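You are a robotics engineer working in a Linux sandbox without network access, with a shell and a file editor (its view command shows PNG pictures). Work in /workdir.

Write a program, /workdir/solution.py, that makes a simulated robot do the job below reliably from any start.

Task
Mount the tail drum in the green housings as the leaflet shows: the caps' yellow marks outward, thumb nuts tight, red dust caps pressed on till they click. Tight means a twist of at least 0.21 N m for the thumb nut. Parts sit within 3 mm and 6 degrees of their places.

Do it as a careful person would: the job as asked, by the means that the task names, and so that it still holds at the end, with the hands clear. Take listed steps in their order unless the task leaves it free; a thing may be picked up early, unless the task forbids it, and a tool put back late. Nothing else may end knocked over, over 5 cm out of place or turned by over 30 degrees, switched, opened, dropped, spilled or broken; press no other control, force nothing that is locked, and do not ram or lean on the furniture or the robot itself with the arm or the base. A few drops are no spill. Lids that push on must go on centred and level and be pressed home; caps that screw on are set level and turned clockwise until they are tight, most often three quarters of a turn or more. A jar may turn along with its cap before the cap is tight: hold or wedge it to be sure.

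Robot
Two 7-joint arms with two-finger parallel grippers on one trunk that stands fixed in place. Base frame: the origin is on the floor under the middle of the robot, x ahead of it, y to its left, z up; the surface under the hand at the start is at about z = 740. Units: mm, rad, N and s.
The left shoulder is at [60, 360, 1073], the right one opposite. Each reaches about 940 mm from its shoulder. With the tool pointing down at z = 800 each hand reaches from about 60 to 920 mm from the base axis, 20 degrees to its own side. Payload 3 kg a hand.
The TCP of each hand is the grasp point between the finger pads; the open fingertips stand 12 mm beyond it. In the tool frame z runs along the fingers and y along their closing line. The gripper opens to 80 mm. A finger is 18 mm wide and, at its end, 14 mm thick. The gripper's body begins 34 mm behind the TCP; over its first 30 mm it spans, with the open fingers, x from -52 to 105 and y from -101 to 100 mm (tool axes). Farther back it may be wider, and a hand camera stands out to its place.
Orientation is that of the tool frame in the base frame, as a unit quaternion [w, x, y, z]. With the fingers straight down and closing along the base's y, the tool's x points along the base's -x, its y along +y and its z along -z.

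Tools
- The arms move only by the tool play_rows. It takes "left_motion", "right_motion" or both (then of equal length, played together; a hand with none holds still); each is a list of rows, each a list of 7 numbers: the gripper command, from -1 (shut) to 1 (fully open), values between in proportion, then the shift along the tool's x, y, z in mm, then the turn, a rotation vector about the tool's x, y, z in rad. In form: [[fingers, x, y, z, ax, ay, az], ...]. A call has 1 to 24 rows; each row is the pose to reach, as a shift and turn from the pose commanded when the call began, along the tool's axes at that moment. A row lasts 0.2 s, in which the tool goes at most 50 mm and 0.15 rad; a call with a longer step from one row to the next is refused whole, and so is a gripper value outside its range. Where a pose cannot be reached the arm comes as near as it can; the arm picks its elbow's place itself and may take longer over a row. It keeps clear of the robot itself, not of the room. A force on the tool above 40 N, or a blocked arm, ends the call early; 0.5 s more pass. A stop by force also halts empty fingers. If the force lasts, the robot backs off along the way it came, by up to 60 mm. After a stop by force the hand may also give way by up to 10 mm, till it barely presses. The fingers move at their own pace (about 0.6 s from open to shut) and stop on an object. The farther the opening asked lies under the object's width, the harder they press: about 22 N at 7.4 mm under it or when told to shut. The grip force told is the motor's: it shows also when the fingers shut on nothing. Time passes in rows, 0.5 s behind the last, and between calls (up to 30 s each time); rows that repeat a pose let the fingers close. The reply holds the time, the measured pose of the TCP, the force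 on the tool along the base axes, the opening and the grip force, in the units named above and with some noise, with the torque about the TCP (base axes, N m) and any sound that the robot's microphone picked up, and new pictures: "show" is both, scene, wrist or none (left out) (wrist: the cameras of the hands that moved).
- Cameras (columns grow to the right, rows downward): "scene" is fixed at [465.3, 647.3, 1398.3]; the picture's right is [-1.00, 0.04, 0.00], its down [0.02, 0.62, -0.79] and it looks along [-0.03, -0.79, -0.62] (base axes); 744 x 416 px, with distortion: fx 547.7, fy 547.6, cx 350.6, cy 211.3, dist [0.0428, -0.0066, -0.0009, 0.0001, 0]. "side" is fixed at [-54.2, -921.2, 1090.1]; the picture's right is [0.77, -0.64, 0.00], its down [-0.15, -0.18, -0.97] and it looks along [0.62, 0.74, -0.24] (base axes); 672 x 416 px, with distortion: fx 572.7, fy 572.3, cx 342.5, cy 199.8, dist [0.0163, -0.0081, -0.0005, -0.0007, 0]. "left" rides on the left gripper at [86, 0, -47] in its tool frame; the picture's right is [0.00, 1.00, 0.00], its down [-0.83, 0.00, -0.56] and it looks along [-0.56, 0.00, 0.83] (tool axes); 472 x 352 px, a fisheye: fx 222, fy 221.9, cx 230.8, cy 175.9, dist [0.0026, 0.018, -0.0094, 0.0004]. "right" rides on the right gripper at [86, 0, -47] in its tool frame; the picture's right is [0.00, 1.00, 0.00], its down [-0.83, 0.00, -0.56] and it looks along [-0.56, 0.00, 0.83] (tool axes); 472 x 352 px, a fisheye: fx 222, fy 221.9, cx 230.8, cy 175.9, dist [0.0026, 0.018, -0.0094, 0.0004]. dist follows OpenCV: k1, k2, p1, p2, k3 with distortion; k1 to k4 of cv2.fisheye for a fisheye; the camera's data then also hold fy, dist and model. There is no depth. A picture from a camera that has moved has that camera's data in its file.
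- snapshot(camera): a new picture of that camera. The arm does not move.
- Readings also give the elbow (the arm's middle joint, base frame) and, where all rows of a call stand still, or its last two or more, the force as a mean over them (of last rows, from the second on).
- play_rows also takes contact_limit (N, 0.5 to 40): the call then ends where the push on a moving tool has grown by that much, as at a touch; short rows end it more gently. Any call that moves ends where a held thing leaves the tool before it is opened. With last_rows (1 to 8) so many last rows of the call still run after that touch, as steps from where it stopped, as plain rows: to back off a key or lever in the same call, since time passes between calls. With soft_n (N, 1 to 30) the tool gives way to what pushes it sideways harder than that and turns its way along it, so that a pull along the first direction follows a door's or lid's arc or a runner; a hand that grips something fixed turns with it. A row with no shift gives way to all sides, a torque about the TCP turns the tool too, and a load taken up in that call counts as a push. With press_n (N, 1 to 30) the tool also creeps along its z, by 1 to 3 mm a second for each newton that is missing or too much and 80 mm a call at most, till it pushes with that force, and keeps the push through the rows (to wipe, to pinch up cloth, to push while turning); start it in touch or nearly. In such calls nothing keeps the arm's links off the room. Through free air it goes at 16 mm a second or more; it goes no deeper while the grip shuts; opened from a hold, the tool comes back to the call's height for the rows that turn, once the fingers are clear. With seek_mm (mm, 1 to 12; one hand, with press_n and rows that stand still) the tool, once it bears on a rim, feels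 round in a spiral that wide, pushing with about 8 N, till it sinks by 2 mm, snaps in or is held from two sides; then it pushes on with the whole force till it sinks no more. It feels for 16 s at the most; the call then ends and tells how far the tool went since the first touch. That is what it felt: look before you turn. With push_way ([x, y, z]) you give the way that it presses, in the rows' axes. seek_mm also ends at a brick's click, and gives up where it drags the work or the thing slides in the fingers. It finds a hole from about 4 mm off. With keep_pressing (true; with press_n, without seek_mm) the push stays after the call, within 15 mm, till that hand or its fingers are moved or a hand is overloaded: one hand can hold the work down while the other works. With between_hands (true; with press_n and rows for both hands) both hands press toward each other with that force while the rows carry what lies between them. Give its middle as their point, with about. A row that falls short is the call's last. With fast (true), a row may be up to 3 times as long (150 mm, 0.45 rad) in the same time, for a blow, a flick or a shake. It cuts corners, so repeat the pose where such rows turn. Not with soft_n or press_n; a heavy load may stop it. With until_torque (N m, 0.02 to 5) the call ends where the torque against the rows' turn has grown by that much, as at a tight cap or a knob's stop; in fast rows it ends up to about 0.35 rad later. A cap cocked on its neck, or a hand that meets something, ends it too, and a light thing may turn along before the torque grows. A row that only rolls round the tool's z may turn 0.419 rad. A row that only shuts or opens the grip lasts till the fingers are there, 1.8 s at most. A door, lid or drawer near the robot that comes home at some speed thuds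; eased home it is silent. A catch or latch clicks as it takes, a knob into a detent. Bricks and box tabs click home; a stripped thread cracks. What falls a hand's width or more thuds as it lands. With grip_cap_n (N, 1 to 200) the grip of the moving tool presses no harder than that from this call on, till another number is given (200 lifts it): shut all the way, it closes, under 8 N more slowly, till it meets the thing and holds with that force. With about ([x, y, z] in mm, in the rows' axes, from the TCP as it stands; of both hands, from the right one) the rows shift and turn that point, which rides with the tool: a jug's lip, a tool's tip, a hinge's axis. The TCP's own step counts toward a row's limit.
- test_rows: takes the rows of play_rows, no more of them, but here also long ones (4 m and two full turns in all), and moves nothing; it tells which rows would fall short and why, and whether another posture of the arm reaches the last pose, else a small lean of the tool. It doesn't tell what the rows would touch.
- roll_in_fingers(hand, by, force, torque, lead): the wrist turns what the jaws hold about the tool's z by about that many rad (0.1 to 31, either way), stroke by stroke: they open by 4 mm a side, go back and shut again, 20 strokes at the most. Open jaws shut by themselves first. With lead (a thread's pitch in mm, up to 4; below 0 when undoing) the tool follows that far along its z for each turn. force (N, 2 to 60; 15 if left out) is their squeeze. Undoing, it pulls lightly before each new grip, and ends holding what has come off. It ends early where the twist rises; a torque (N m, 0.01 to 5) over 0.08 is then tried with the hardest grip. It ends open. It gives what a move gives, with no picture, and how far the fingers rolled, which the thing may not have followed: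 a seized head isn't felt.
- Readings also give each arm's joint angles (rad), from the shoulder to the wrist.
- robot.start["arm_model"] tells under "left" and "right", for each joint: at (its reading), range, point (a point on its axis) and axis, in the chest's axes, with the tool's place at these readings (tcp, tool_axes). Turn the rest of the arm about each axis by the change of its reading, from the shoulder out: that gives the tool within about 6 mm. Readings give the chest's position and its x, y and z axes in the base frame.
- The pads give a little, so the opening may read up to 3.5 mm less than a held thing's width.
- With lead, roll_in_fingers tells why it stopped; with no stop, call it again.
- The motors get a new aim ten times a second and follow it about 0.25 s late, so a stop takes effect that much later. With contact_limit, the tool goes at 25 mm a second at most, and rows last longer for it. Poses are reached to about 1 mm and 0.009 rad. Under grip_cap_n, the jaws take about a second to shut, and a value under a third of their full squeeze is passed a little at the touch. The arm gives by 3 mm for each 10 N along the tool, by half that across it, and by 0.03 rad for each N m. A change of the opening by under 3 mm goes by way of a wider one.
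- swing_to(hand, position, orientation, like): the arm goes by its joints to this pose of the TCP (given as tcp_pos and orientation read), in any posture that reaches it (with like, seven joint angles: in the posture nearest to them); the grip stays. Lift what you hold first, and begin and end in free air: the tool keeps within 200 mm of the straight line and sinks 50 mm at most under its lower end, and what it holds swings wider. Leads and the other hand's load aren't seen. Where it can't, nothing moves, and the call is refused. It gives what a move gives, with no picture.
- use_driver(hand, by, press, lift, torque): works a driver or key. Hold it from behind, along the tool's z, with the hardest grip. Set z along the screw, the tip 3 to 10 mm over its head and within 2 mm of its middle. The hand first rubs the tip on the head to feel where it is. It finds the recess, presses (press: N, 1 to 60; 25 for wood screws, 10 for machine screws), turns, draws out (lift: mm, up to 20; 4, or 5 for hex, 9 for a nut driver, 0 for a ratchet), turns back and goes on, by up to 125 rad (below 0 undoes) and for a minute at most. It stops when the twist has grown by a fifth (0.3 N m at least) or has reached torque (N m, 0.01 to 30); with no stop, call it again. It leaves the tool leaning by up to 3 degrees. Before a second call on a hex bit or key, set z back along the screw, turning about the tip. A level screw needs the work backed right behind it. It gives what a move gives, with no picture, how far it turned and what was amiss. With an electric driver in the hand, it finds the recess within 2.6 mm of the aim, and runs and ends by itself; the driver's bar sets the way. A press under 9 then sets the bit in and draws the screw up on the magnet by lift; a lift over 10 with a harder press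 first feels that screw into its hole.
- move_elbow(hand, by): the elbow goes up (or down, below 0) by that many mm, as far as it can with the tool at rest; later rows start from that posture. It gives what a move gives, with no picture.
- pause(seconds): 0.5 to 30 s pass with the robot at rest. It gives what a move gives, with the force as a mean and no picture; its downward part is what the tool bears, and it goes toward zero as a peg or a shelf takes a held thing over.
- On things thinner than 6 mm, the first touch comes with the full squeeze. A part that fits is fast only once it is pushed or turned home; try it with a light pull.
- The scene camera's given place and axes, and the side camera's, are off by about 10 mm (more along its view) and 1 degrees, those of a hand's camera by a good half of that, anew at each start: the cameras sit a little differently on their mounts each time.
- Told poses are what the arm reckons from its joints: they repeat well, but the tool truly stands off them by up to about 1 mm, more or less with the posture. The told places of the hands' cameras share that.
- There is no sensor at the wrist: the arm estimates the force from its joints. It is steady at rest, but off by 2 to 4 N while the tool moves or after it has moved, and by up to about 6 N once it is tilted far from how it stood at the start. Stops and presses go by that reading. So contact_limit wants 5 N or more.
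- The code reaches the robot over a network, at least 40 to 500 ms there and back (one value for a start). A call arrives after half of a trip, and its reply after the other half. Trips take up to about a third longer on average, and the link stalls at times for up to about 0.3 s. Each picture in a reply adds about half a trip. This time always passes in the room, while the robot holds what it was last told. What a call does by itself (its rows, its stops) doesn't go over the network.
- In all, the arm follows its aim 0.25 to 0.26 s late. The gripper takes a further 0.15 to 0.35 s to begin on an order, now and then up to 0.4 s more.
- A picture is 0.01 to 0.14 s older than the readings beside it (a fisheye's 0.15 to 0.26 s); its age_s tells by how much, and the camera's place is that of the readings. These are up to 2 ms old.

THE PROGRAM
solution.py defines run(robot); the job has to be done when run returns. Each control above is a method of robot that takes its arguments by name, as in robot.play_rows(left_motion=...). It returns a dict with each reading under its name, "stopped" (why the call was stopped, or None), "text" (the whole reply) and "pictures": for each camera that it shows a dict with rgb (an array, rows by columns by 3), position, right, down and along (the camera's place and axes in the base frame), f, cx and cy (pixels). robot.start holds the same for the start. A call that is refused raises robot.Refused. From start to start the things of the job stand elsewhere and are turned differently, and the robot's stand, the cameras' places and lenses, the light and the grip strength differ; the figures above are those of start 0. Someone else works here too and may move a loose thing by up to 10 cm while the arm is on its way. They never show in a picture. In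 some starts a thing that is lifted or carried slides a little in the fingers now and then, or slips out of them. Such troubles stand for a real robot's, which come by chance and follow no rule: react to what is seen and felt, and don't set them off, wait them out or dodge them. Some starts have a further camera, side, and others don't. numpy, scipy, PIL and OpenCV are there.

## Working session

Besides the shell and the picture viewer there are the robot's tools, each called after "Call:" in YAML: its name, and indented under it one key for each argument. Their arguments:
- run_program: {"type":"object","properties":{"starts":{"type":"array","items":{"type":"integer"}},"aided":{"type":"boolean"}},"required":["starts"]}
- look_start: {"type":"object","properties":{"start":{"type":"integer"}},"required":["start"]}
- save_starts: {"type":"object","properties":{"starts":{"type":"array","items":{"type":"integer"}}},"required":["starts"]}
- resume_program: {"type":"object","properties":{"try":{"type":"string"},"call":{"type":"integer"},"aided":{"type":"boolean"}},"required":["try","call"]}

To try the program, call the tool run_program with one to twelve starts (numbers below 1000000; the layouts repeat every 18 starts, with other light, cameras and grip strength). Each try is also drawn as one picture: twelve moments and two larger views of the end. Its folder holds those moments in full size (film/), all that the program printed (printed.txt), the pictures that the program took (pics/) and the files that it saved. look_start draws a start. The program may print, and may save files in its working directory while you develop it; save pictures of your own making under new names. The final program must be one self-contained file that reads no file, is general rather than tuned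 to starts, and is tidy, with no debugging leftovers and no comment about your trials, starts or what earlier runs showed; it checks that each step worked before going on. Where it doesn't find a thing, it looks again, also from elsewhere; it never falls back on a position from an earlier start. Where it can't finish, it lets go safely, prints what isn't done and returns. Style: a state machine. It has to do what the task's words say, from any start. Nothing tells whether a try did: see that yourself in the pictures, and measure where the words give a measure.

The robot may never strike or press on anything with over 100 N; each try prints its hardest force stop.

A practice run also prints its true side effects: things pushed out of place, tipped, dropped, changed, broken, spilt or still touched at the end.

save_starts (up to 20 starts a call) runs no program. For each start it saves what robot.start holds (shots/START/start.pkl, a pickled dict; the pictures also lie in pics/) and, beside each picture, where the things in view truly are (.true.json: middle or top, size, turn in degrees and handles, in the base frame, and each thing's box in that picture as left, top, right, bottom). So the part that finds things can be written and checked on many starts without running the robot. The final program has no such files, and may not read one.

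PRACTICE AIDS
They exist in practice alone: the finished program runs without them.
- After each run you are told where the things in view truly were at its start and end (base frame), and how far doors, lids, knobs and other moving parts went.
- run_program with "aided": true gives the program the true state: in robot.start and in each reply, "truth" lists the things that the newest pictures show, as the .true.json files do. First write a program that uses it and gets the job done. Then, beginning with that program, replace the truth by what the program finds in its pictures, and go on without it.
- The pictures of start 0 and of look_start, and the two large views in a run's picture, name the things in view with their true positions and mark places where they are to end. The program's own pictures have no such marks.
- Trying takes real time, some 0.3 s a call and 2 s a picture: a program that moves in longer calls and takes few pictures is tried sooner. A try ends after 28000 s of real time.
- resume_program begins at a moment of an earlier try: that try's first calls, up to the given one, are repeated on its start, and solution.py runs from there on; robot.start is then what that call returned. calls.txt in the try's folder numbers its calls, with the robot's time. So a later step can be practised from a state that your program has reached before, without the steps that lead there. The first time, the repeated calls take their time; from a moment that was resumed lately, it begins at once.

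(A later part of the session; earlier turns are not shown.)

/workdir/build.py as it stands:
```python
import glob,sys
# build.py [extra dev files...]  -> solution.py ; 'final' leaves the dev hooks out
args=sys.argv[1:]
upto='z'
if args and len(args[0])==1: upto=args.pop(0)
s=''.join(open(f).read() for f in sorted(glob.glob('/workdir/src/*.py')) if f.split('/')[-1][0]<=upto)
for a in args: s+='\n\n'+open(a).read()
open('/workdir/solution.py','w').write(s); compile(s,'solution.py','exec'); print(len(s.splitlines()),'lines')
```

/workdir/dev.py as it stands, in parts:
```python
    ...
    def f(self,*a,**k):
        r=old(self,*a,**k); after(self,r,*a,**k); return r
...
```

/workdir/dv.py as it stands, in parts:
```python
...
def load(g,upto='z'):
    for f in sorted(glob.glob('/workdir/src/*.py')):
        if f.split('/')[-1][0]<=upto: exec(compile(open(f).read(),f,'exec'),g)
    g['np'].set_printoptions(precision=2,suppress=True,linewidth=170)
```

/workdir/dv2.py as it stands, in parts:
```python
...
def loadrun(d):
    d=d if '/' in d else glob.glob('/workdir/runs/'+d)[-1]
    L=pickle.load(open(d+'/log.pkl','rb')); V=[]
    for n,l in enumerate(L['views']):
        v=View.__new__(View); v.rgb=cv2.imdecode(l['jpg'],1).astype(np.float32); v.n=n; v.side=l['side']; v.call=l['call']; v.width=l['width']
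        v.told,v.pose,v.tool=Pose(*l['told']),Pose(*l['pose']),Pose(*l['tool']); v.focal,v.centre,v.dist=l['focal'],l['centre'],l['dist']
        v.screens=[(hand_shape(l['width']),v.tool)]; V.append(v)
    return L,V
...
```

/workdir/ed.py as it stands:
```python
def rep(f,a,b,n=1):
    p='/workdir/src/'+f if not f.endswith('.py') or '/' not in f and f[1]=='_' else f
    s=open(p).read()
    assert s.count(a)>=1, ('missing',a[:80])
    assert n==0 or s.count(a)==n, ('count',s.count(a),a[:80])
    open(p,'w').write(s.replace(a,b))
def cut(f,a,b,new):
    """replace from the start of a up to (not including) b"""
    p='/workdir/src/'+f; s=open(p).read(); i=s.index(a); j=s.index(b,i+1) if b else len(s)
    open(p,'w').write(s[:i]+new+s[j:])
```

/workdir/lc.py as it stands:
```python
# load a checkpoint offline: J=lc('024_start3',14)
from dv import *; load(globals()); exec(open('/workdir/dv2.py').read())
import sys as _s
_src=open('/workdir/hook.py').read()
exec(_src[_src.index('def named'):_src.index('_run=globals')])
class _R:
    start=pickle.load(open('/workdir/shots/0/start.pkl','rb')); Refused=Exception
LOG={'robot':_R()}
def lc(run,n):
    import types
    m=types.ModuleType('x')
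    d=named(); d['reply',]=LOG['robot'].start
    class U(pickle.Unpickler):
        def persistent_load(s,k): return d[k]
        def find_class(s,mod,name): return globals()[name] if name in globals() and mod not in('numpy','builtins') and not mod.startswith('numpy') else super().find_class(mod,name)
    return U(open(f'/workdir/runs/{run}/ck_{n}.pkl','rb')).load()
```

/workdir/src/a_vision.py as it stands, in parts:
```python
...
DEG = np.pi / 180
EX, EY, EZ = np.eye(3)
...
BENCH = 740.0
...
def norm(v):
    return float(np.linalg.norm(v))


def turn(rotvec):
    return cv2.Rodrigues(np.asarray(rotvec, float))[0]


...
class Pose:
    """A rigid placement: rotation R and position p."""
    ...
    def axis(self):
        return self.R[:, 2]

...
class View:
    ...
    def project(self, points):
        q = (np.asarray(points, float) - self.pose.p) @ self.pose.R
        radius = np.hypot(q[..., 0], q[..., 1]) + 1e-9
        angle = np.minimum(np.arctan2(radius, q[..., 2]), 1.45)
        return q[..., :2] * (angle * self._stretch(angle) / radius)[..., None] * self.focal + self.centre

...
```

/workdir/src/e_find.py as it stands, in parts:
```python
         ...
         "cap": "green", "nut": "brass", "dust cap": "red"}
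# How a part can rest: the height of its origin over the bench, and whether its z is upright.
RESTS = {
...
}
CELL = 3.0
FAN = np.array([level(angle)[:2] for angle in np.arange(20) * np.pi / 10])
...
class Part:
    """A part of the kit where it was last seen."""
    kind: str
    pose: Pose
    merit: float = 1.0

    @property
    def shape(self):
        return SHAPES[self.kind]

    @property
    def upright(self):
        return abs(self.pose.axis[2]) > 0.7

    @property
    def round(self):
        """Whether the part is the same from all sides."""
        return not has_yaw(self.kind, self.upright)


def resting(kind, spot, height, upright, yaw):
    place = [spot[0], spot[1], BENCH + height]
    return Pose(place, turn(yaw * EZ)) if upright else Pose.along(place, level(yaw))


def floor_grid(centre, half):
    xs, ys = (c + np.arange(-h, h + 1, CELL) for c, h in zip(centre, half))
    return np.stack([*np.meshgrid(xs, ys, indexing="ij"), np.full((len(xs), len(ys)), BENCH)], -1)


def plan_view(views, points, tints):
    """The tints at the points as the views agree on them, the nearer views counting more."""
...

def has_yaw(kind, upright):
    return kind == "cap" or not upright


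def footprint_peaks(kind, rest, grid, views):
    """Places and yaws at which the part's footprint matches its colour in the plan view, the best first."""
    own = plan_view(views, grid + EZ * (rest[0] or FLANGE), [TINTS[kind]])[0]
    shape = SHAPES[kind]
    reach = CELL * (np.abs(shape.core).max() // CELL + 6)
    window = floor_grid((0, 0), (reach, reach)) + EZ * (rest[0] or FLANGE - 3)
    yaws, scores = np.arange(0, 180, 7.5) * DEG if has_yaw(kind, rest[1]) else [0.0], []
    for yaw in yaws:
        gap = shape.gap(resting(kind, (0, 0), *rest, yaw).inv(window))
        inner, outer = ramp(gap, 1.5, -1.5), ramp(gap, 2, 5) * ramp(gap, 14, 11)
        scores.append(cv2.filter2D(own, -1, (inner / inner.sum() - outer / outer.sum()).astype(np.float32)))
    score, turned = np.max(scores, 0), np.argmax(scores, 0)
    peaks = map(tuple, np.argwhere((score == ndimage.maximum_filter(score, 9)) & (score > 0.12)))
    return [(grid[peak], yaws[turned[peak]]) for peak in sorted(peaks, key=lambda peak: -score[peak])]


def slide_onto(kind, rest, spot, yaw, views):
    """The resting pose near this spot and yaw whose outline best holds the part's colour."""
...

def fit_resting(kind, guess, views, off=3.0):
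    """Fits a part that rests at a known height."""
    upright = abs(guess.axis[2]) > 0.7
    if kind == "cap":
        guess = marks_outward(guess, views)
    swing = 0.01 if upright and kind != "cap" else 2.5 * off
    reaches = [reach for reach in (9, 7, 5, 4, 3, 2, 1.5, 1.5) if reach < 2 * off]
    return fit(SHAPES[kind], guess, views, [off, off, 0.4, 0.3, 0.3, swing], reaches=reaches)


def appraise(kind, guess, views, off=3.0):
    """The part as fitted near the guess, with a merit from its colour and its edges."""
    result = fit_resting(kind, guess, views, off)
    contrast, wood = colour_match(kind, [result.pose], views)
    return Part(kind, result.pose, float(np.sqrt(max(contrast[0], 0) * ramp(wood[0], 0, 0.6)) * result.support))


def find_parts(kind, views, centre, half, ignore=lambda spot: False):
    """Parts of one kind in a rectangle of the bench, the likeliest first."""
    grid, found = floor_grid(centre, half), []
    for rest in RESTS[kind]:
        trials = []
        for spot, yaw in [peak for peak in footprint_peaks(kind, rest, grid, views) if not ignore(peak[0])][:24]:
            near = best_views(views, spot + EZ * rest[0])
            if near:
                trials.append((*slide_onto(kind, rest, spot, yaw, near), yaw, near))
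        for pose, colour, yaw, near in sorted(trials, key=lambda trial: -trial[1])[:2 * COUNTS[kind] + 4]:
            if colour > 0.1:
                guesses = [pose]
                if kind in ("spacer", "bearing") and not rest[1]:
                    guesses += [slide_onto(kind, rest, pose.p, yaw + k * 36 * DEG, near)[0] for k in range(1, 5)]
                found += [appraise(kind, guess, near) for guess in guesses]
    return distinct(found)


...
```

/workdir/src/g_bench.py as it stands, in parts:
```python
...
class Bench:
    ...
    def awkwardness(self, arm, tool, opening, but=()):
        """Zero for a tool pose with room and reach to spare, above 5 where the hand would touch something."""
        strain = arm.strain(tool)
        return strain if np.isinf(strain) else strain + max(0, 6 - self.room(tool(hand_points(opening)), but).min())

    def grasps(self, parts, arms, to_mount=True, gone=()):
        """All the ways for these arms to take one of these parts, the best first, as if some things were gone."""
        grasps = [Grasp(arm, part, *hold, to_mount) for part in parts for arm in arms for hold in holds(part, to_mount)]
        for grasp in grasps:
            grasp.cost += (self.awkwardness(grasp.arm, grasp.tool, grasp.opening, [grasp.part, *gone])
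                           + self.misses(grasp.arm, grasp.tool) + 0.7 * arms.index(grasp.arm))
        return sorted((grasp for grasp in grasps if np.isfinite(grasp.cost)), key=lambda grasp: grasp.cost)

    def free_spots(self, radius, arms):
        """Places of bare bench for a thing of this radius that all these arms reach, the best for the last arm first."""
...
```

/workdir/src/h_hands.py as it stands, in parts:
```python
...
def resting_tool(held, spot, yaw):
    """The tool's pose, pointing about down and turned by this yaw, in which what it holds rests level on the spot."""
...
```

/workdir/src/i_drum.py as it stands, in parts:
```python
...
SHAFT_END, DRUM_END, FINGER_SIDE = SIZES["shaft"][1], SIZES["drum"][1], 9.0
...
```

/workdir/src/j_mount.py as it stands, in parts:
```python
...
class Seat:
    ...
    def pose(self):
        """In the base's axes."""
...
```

View /workdir/v/a.png

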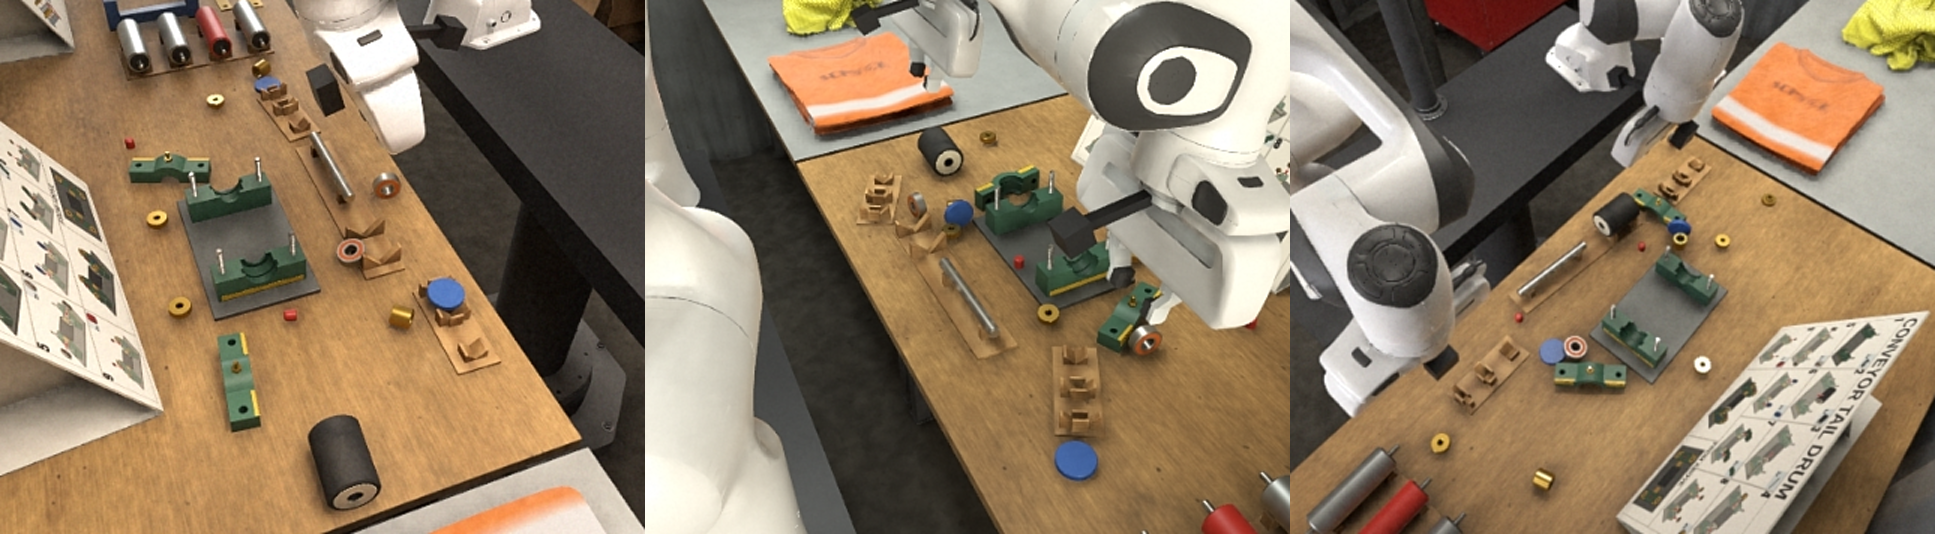

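```bash
cd /workdir && python - <<'EOF'
import pickle,glob
for i in (1,2,4,7):
    L=pickle.load(open(f'runs/043_start{i}/log.pkl','rb'))
    print(i,len(L['views']))
    for t in L.get('truth',[]):
        if t['name'].split()[-1] in('disc','cap','nut','bearing','spacer'): print('   ',t['name'],t['centre'],t['yaw'],t['tilt'],t['foot_top_z'],{k:v for k,v in t.items() if k not in('name','centre','yaw','tilt','foot_top_z','size')})
EOF
```

```text
1 63
2 58
    brass spacer [464.0, 266.0, 753.0] 138.0 9 [738.0, 768.0] {}
    ball bearing [482.0, 143.0, 751.0] 0.0 76 [739.0, 764.0] {}
    end disc [404.0, 261.0, 767.0] 89.0 92 [762.0, 772.0] {}
    housing cap [675.0, 283.0, 763.0] 173.0 0 [740.0, 786.0] {}
    brass spacer [469.0, -327.0, 753.0] -144.0 0 [740.0, 766.0] {}
    ball bearing [389.0, 44.0, 760.0] 79.0 18 [735.0, 785.0] {}
    end disc [470.0, -287.0, 744.0] -78.0 90 [740.0, 748.0] {}
    housing cap [674.0, -109.0, 763.0] -110.0 0 [740.0, 786.0] {}
    dust cap [590.0, 212.0, 747.0] -105.0 90 [737.0, 757.0] {}
    thumb nut [716.0, 156.0, 747.0] 6.0 0 [740.0, 755.0] {}
    thumb nut [712.0, -11.0, 747.0] -71.0 0 [740.0, 755.0] {}
    dust cap [720.0, -202.0, 748.0] 92.0 0 [740.0, 756.0] {}
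    thumb nut [568.0, -262.0, 747.0] -35.0 0 [740.0, 755.0] {}
    thumb nut [374.0, -262.0, 751.0] -7.0 42 [732.0, 770.0] {}
4 67
    brass spacer [477.0, 114.0, 753.0] 161.0 0 [740.0, 766.0] {}
    ball bearing [423.0, 139.0, 760.0] 6.0 111 [734.0, 786.0] {}
    end disc [469.0, 85.0, 763.0] -93.0 38 [731.0, 795.0] {}
    housing cap [570.0, 135.0, 756.0] 104.0 90 [740.0, 772.0] {}
    brass spacer [-262.0, -1378.0, 13.0] 179.0 170 [-2.0, 28.0] {}
    ball bearing [564.0, -253.0, 760.0] 85.0 23 [734.0, 786.0] {}
    end disc [402.0, -354.0, 744.0] -74.0 90 [740.0, 748.0] {}
    housing cap [579.0, -203.0, 763.0] -63.0 0 [740.0, 786.0] {}
    dust cap [500.0, -47.0, 756.0] 174.0 0 [748.0, 764.0] {}
    thumb nut [620.0, 287.0, 747.0] 107.0 0 [740.0, 755.0] {}
    thumb nut [448.0, 68.0, 747.0] 165.0 0 [740.0, 755.0] {}
    dust cap [712.0, -278.0, 748.0] 77.0 0 [740.0, 756.0] {}
    thumb nut [485.0, -153.0, 749.0] -66.0 10 [738.0, 760.0] {}
    thumb nut [661.0, -100.0, 747.0] -95.0 0 [740.0, 755.0] {}
7 58
    brass spacer [500.0, 61.0, 753.0] -157.0 90 [740.0, 765.0] {}
    ball bearing [336.0, 273.0, 760.0] 154.0 30 [733.0, 787.0] {}
    end disc [484.0, 80.0, 763.0] -62.0 4 [739.0, 788.0] {}
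    housing cap [420.0, 97.0, 763.0] -89.0 0 [740.0, 786.0] {}
    brass spacer [596.0, -414.0, 753.0] 16.0 1 [740.0, 766.0] {}
    ball bearing [491.0, -230.0, 751.0] -134.0 76 [739.0, 763.0] {}
    end disc [464.0, -256.0, 744.0] -147.0 90 [740.0, 748.0] {}
    housing cap [544.0, -249.0, 763.0] -53.0 0 [740.0, 786.0] {}
    dust cap [449.0, 9.0, 748.0] 111.0 0 [740.0, 756.0] {}
    thumb nut [561.0, 117.0, 747.0] 104.0 0 [740.0, 755.0] {}
    thumb nut [576.0, 267.0, 747.0] 20.0 180 [740.0, 755.0] {}
    dust cap [376.0, -249.0, 748.0] 168.0 0 [740.0, 756.0] {}
    thumb nut [438.0, -475.0, 747.0] 65.0 0 [740.0, 755.0] {}
    thumb nut [675.0, -116.0, 747.0] -10.0 0 [740.0, 755.0] {}
```

```bash
cd /workdir && cp -r src src_bak7 && cat dv.py && python - <<'EOF'
exec(open('/workdir/ed.py').read())
cut('e_find.py','# How a part can rest','CELL = 3.0','''# How a part can rest, as laid out or after a fall: the height of its origin, and its tilt from upright in degrees.
RESTS = {
    "drum": ((28, 90), (46.5, 90)),
    "shaft": ((28, 90), (8, 90)),
    "spacer": ((13, 90), (12.5, 0)),
    "bearing": ((20, 90), (7, 0)),
    "disc": ((40, 90), (22.7, 90), (4, 0), (27, 0)),
    "cap": ((0, 0),),
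    "nut": ((7.5, 0), (11, 41), (14, 90), (7.5, 180)),
    "dust cap": ((8, 0), (7, 90)),
}
YAW_TRIES = {"spacer": 5, "bearing": 5, "nut": 10, "dust cap": 10}   # for parts whose outline hardly shows their yaw
''')
cut('e_find.py','    @property\n    def upright(self):','def floor_grid','''    @property
    def tilt(self):
        return np.arccos(np.clip(self.pose.axis[2], -1, 1)) / DEG

    @property
    def upright(self):
        """Whether the part's axis is upright, either way up."""
        return abs(self.tilt - 90) > 60

    @property
    def round(self):
        """Whether the part is the same from all sides."""
        return self.upright and self.kind != "cap"

    @property
    def fallen(self):
        """Whether the part lies so that a hand from above cannot take it as it has to be mounted."""
        return self.upright if self.kind == "disc" else self.kind in ("nut", "dust cap") and self.tilt > 30


def resting(spot, height, tilt, yaw):
    return Pose([spot[0], spot[1], BENCH + height], turn(yaw * EZ) @ turn(tilt * DEG * EY))


''')
rep('e_find.py','''def has_yaw(kind, upright):
    return kind == "cap" or not upright
''','''def has_yaw(kind, rest):
    return kind == "cap" or rest[1] % 180 > 0
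''')
rep('e_find.py','has_yaw(kind, rest[1])','has_yaw(kind, rest)',2)
rep('e_find.py','resting(kind, ','resting(',0)
rep('e_find.py','def fit_resting(guess','def fit_resting(kind, guess')
rep('e_find.py','= fit_resting(guess','= fit_resting(kind, guess')
rep('e_find.py','''    upright = abs(guess.axis[2]) > 0.7
    if kind == "cap":''','''    if kind == "cap":''')
rep('e_find.py','0.01 if upright and kind != "cap" else','0.01 if Part(kind, guess).round else')
rep('e_find.py','''                guesses = [pose]
                if kind in ("spacer", "bearing") and not rest[1]:
                    guesses += [slide_onto(kind, rest, pose.p, yaw + k * 36 * DEG, near)[0] for k in range(1, 5)]
''','''                others = range(1, YAW_TRIES.get(kind, 1) * has_yaw(kind, rest))
                guesses = [pose] + [slide_onto(kind, rest, pose.p, yaw + k * 36 * DEG, near)[0] for k in others]
''')
EOF
grep -n "resting(" src/*.py
cat > ts.py <<'EOF'
# rivals at the hover views of logged runs
from dv import *; load(globals()); exec(open('/workdir/dv2.py').read())
import time
out=[]
for d in sorted(glob.glob('/workdir/runs/'+sys.argv[1])):
    L,V=loadrun(d); N=L['notes']
    for a,b in zip(N,N[1:]):
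        if a[0]==b[0] and a[0] in sys.argv[2].split(',') and len(a[1])==1 and a[1]==b[1] and np.allclose(a[2][0],b[2][0]) and a[2][0][2]<790:
            v=V[a[1][0]]; kind=a[0]; g=Pose(*a[2])
            seen=max((appraise(kind,g,[v],off) for off in (3,5)),key=lambda s:s.merit)
            t=time.time(); res=[]
            full=RESTS[kind]
            for r in full:
                RESTS[kind]=(r,)
                F=[p for p in find_parts(kind,[v],g.p[:2],(45,45)) if norm(v.project(p.pose.p)-v.project(g.p))<15]
                res.append(F[0].merit if F else 0)
            RESTS[kind]=full
            print(d[-11:],v.n,kind,'z%.0f tilt%.0f'%(g.p[2],seen.tilt),'%.2f'%seen.merit,np.round(res,2),'%.1fs'%(time.time()-t),'<<<' if max(res[1:]+[0])>seen.merit-0.03 else '')
EOF
python build.py; (python ts.py '026*' nut,'dust cap',disc > v/ts1.txt &  python ts.py '027*' nut,'dust cap',disc > v/ts2.txt; wait); cat v/ts1.txt v/ts2.txt | wc -l;  grep -h '<<<' v/ts1.txt v/ts2.txt | head -60
```

```text
# dev helpers
import pickle,sys,time,glob
def load(g,upto='z'):
    for f in sorted(glob.glob('/workdir/src/*.py')):
        if f.split('/')[-1][0]<=upto: exec(compile(open(f).read(),f,'exec'),g)
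    g['np'].set_printoptions(precision=2,suppress=True,linewidth=170)
src/e_find.py:55:def resting(spot, height, tilt, yaw):
src/e_find.py:119:        gap = shape.gap(resting((0, 0), *rest, yaw).inv(window))
src/e_find.py:134:        poses = [resting(trial, *rest, trial[2]) for trial in trials]
src/e_find.py:148:def fit_resting(kind, guess, views, off=3.0):
src/e_find.py:159:    result = fit_resting(kind, guess, views, off)
2181 lines
165
026_start20 174 dust cap z748 tilt0 0.67 [0.68 0.73] 0.1s <<<
026_start30 160 dust cap z748 tilt0 0.75 [0.75 0.73] 0.2s <<<
026_start33 164 dust cap z750 tilt29 0.37 [0.7  0.57] 0.2s <<<
027_start40 224 dust cap z748 tilt0 0.73 [0.74 0.77] 0.2s <<<
027_start43 156 dust cap z748 tilt0 0.67 [0.67 0.71] 0.2s <<<
027_start46 129 nut z748 tilt0 0.00 [0 0 0 0] 0.3s <<<
027_start47 164 dust cap z748 tilt0 0.74 [0.73 0.8 ] 0.2s <<<
```

```bash
cd /workdir && cat v/ts1.txt v/ts2.txt | grep "dust" | awk '{print $7,$8,$9}' | tr '\n' ';'; echo; cat v/ts1.txt v/ts2.txt | grep " nut" | cut -d' ' -f6- | sed 's/ [0-9.]*s *$//' | tr '\n' ';'; echo;  cat v/ts1.txt v/ts2.txt | grep " disc" | cut -d' ' -f6- | sed 's/ [0-9.]*s *$//'| tr '\n' ';'; grep -n "dust cap" runs/026_start33/printed.txt | cut -c1-200 | tail -12
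```

```text
0.64 [0.63 0.51];0.65 [0.65 0.53];0.64 [0.64 0.51];0.67 [0.68 0.73];0.66 [0.67 0.54];0.65 [0.64 0.55];0.60 [0.6 0.45];0.57 [0.57 0.47];0.63 [0.63 0.42];0.65 [0.64 0.51];0.70 [0.7 0.51];0.75 [0.75 0.73];0.62 [0.64 0.51];0.56 [0.56 0.47];0.63 [0.62 0.53];0.61 [0.61 0.49];0.46 [0.46 0.34];0.37 [0.7 0.57];0.60 [0.6 0.46];0.56 [0.56 0.49];0.66 [0.66 0.5;0.60 [0.6 0.49];0.64 [0.64 0.53];0.73 [0.74 0.77];0.62 [0.62 0.53];0.65 [0.64 0.53];0.64 [0.64 0.52];0.69 [0.68 0.55];0.63 [0.63 0.51];0.67 [0.67 0.71];0.68 [0.66 0.55];0.57 [0.57 0.48];0.63 [0.63 0.55];0.67 [0.67 0.51];0.72 [0.71 0.51];0.65 [0.64 0.52];0.74 [0.73 0.8;0.63 [0.63 0.5;0.65 [0.65 0.52];0.67 [0.68 0.59];0.66 [0.66 0.54];0.69 [0.69 0.35];0.64 [0.66 0.57];
0.53 [0.53 0.35 0.25 0.28];0.68 [0.68 0.49 0.35 0.37];0.61 [0.6  0.46 0.37 0.3 ];0.55 [0.55 0.37 0.34 0.29];0.71 [0.71 0.4  0.32 0.43];0.66 [0.65 0.42 0.33 0.39];0.62 [0.61 0.47 0.32 0.31];0.46 [0.46 0.28 0.24 0.3 ];0.64 [0.64 0.41 0.32 0.35];0.69 [0.69 0.5  0.38 0.4 ];0.64 [0.64 0.42 0.33 0.38];0.68 [0.68 0.48 0.36 0.42];0.51 [0.51 0.39 0.27 0.27];0.48 [0.48 0.35 0.25 0.28];0.76 [0.76 0.46 0.37 0.49];0.56 [0.56 0.4  0.31 0.36];0.77 [0.78 0.51 0.39 0.45];0.54 [0.54 0.41 0.29 0.28];0.50 [0.5  0.37 0.29 0.33];0.61 [0.61 0.44 0.32 0.35];0.71 [0.71 0.46 0.37 0.5 ];0.80 [0.79 0.59 0.37 0.43];0.76 [0.76 0.58 0.36 0.44];0.55 [0.55 0.35 0.29 0.3 ];0.68 [0.68 0.48 0.32 0.41];0.61 [0.61 0.5  0.33 0.31];0.59 [0.59 0.43 0.32 0.29];0.62 [0.62 0.37 0.34 0.36];0.55 [0.54 0.41 0.36 0.3 ];0.57 [0.57 0.46 0.26 0.31];0.69 [0.68 0.43 0.32 0.4 ];0.49 [0.49 0.33 0.24 0.31];0.82 [0.82 0.55 0.4  0.48];0.68 [0.68 0.45 0.34 0.45];0.54 [0.54 0.44 0.33 0.38];0.51 [0.51 0.38 0.3  0.29];0.54 [0.54 0.39 0.28 0.29];0.61 [0.61 0.46 0.38 0.33];0.45 [0.45 0.33 0.27 0.25];0.63 [0.62 0.45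 0.32 0.29];0.70 [0.7  0.43 0.31 0.33];0.57 [0.57 0.4  0.32 0.31];0.63 [0.63 0.45 0.34 0.36];0.57 [0.56 0.4  0.32 0.33];0.51 [0.51 0.39 0.28 0.33];0.77 [0.77 0.55 0.38 0.46];0.59 [0.57 0.38 0.26 0.34];0.54 [0.54 0.33 0.26 0.34];0.61 [0.61 0.43 0.33 0.33];0.62 [0.62 0.46 0.36 0.31];0.60 [0.6  0.37 0.3  0.32];0.52 [0.51 0.4  0.31 0.32];0.54 [0.54 0.45 0.29 0.33];0.66 [0.66 0.43 0.34 0.37];0.60 [0.6  0.41 0.32 0.29];0.61 [0.61 0.42 0.32 0.34];0.55 [0.55 0.38 0.26 0.29];0.51 [0.5  0.3  0.25 0.27];0.70 [0.69 0.42 0.3  0.41];0.63 [0.63 0.38 0.3  0.35];0.57 [0.55 0.34 0.3  0.35];0.56 [0.57 0.35 0.31 0.33];0.58 [0.58 0.34 0.33 0.36];0.42 [0.43 0.31 0.31 0.29];0.67 [0.66 0.37 0.3  0.34];0.60 [0.6  0.45 0.36 0.35];0.60 [0.59 0.43 0.34 0.33];0.00 [0 0 0 0] 0.3s <<<;0.57 [0.57 0.38 0.31 0.32];0.60 [0.6  0.46 0.32 0.33];0.62 [0.63 0.39 0.3  0.46];0.57 [0.57 0.38 0.29 0.33];0.63 [0.63 0.46 0.39 0.31];0.54 [0.54 0.32 0.23 0.26];0.54 [0.54 0.32 0.28 0.3 ];0.57 [0.57 0.34 0.25 0.32];0.61 [0.61 0.4  0.29 0.38];0.50 [0.49 0.37 0.33 0.28];0.74 [0.74 0.51 0.35 0.43];0.76 [0.75 0.53 0.38 0.47];0.67 [0.67 0.43 0.33 0.36];0.61 [0.61 0.46 0.31 0.29];0.63 [0.63 0.46 0.34 0.3 ];0.70 [0.7  0.47 0.31 0.39];0.59 [0.59 0.37 0.29 0.35];0.69 [0.69 0.48 0.37 0.41];
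0.73 [0.75 0.5  0.05 0.03];0.81 [0.82 0.6  0.08 0.07];0.76 [0.71 0.59 0.06 0.07];0.74 [0.77 0.6  0.04 0.02];0.75 [0.73 0.6  0.05 0.03];0.84 [0.85 0.63 0.04 0.04];0.73 [0.73 0.51 0.04 0.03];0.76 [0.77 0.61 0.06 0.05];0.75 [0.73 0.53 0.04 0.04];0.76 [0.76 0.59 0.06 0.03];0.79 [0.79 0.6  0.05 0.03];0.83 [0.83 0.69 0.06 0.04];0.72 [0.71 0.57 0.04 0.03];0.79 [0.78 0.62 0.06 0.08];0.71 [0.69 0.6  0.05 0.04];0.78 [0.76 0.55 0.08 0.05];0.73 [0.71 0.61 0.04 0.03];0.80 [0.79 0.54 0.04 0.04];0.76 [0.78 0.6  0.05 0.04];0.80 [0.79 0.61 0.06 0.07];0.74 [0.74 0.58 0.07 0.06];0.76 [0.75 0.54 0.05 0.05];0.79 [0.79 0.6  0.05 0.04];0.77 [0.77 0.43 0.04 0.07];0.78 [0.75 0.55 0.06 0.05];0.79 [0.77 0.57 0.07 0.03];0.80 [0.79 0.5  0.06 0.05];0.76 [0.79 0.53 0.06 0.04];0.75 [0.74 0.48 0.05 0.04];0.78 [0.78 0.7  0.06 0.05];0.70 [0.69 0.57 0.04 0.03];0.79 [0.78 0.61 0.08 0.05];0.79 [0.79 0.61 0.04 0.03];0.79 [0.8  0.58 0.05 0.04];0.74 [0.74 0.58 0.06 0.06];0.79 [0.78 0.6  0.06 0.05];235:   lowered dust cap 0.1
237:   find v160 left dust cap [ 0.21 -0.   -0.75] 0.64
239:pick left dust cap cost 5.9 True [409.03 -36.97 747.81] moved [ 0.5  -0.21 -0.11] merit 0.46 w 13.3 [-5.34  0.    8.35] t1688
240:   hold v163 dust cap SLID [-5.34  0.    8.35] firm [-0.06  0.01  4.37] free [-1.1   0.02  5.17] ax [23.27 -0.   17.47] 0.62
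241:FERRY put down dust cap [ 425.59 -257.86  750.18]
242:pick right dust cap cost 0.0 True [ 427.09 -257.72  750.17] moved [ 1.5   0.14 -0.01] merit 0.37 w 12.9 [-0.21 -0.    6.68] t1722
243:   hold v166 dust cap SLID [-0.21 -0.    6.68] firm [-0.16  1.22  1.61] free [-2.79  0.81  3.18] ax [-27.09   0.01  -5.68] 0.75
245:   hold v167 dust cap  [-0.37  1.22  8.29] firm [-0.29 -0.06  0.04] free [-1.94 -0.34  1.12] ax [ 0.13  0.01 -0.  ] 0.67
248:   lowered dust cap -0.1
250:   find v168 right dust cap [-0.2   1.43 -0.05] 0.66
253:   find v169 left dust cap [ 0.36  0.03 -0.46] 0.69
259:   find v172 right dust cap [-0.46  1.61  0.02] 0.71
```

```bash
cd /workdir && tail -12 runs/027_start42/printed.txt | grep -v "^ *$" | cut -c1-200; ls runs/027_start42/ | grep ck_ | sort -t_ -k2 -n | tail -2; cat > t1.py <<'EOF'
exec(open('/workdir/lc.py').read())
import os
n=max(int(f[3:-4]) for f in os.listdir('runs/027_start42') if f.startswith('ck_'))
H,J,st=lc('027_start42',n); print(st,n)
arm=H.arms[0]; bench=H.bench; kind=arm.held.kind
spots = bench.free_spots(SHAFT_END, [arm, arm])
for k in range(6):
    spot, spots = spots[0], spots[np.linalg.norm(spots - spots[0], axis=1) > 50]
    tools=[resting_tool(arm.held, spot, yaw) for yaw in np.arange(0, 360, 30) * DEG]
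    print(spot,np.array([bench.awkwardness(arm,t,67) for t in tools]),[round(min([g.cost for g in bench.grasps([Part(kind,t@arm.held.pose)],[arm])]+[10]),1) for t in tools[:3]])
EOF
python t1.py
```

```text
UNREACHABLE right [235. 349. 766.] (row 10: the arm would meet the other arm; short by 55.0 mm and 0.175 rad; no clear posture reaches the last pose from here; it does with the tool turned by [-0.017,
pick right bearing cost 17.7 False [234.9  348.66 760.05] moved [0. 0. 0.] merit 0.27 w 49.2 None t492
UNREACHABLE right [235. 349. 768.] (row 17: the arm would meet the other arm; short by 40.0 mm and 0.07 rad; no clear posture reaches the last pose from here)
UNREACHABLE right [235. 349. 768.] (row 17: the arm would meet the other arm; short by 21.0 mm and 0.035 rad; no clear posture reaches the last pose from here)
pick right bearing cost 18.3 False [234.9  348.66 760.05] moved [0. 0. 0.] merit 0.27 w 49.2 None t492
TROUBLE While putting on the spacers and bearings: no bearing could be taken. t492 call 267 views 119
   truth drum(509,611,989|0,98) shaft(507,611,989|180,89) spacer(458,612,988|180,134) bearing(531,504,760|-4,145) disc(376,331,780|-91,0) cap(279,357,763|-180,0) spacer(567,611,989|0,85) bearing(438,6
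STATE FINISH t492 call 267 j [[-0.9, 0.7, 0.0], [-0.4, -0.6, 0.1]]
Not done: putting on the spacers and bearings; setting the drum into the housings; fitting the end discs; fitting the caps; fitting and tightening the thumb nuts; pressing on the dust caps; the last l
TROUBLE While letting go and clearing the hands: there is no room to set the drum down. t527 call 281 views 125
   truth drum(643,356,836|-60,7) shaft(642,357,835|120,179) spacer(617,400,835|120,134) bearing(531,504,760|-4,145) disc(376,331,780|-91,0) cap(279,357,763|-180,0) spacer(671,306,835|-60,172) bearing(
ck_242.pkl
ck_267.pkl
State.FINISH 267
[606.64 319.65 740.  ] [0.18 0.48 0.91 1.47  inf  inf 1.3  0.77 0.38 0.13 0.01 0.03] [np.float64(0.2), np.float64(0.5), np.float64(0.4)]
[546.64 331.65 740.  ] [0.18 0.47 0.89 1.45  inf  inf 1.32 0.79 0.39 0.13 0.01 0.03] [np.float64(0.2), np.float64(0.5), np.float64(0.4)]
[582.64 367.65 740.  ] [0.15 0.42 0.82 1.37  inf  inf 1.41 0.85 0.44 0.16 0.02 0.02] [np.float64(0.1), np.float64(0.4), np.float64(0.4)]
[510.64 367.65 740.  ] [0.15 0.42 0.82 1.37  inf  inf 1.41 0.85 0.44 0.16 0.02 0.02] [np.float64(0.1), np.float64(0.4), np.float64(0.4)]
[570.64 283.65 740.  ] [0.22 0.53 0.98 1.57  inf  inf 1.22 0.71 0.34 0.1  0.   0.04] [np.float64(0.2), np.float64(0.5), np.float64(0.3)]
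[642.64 355.65 740.  ] [ 0.16  0.43 10.93  9.04   inf   inf 13.74  0.83  7.87  6.4   0.02  0.02] [np.float64(0.2), np.float64(0.4), np.float64(0.8)]
```

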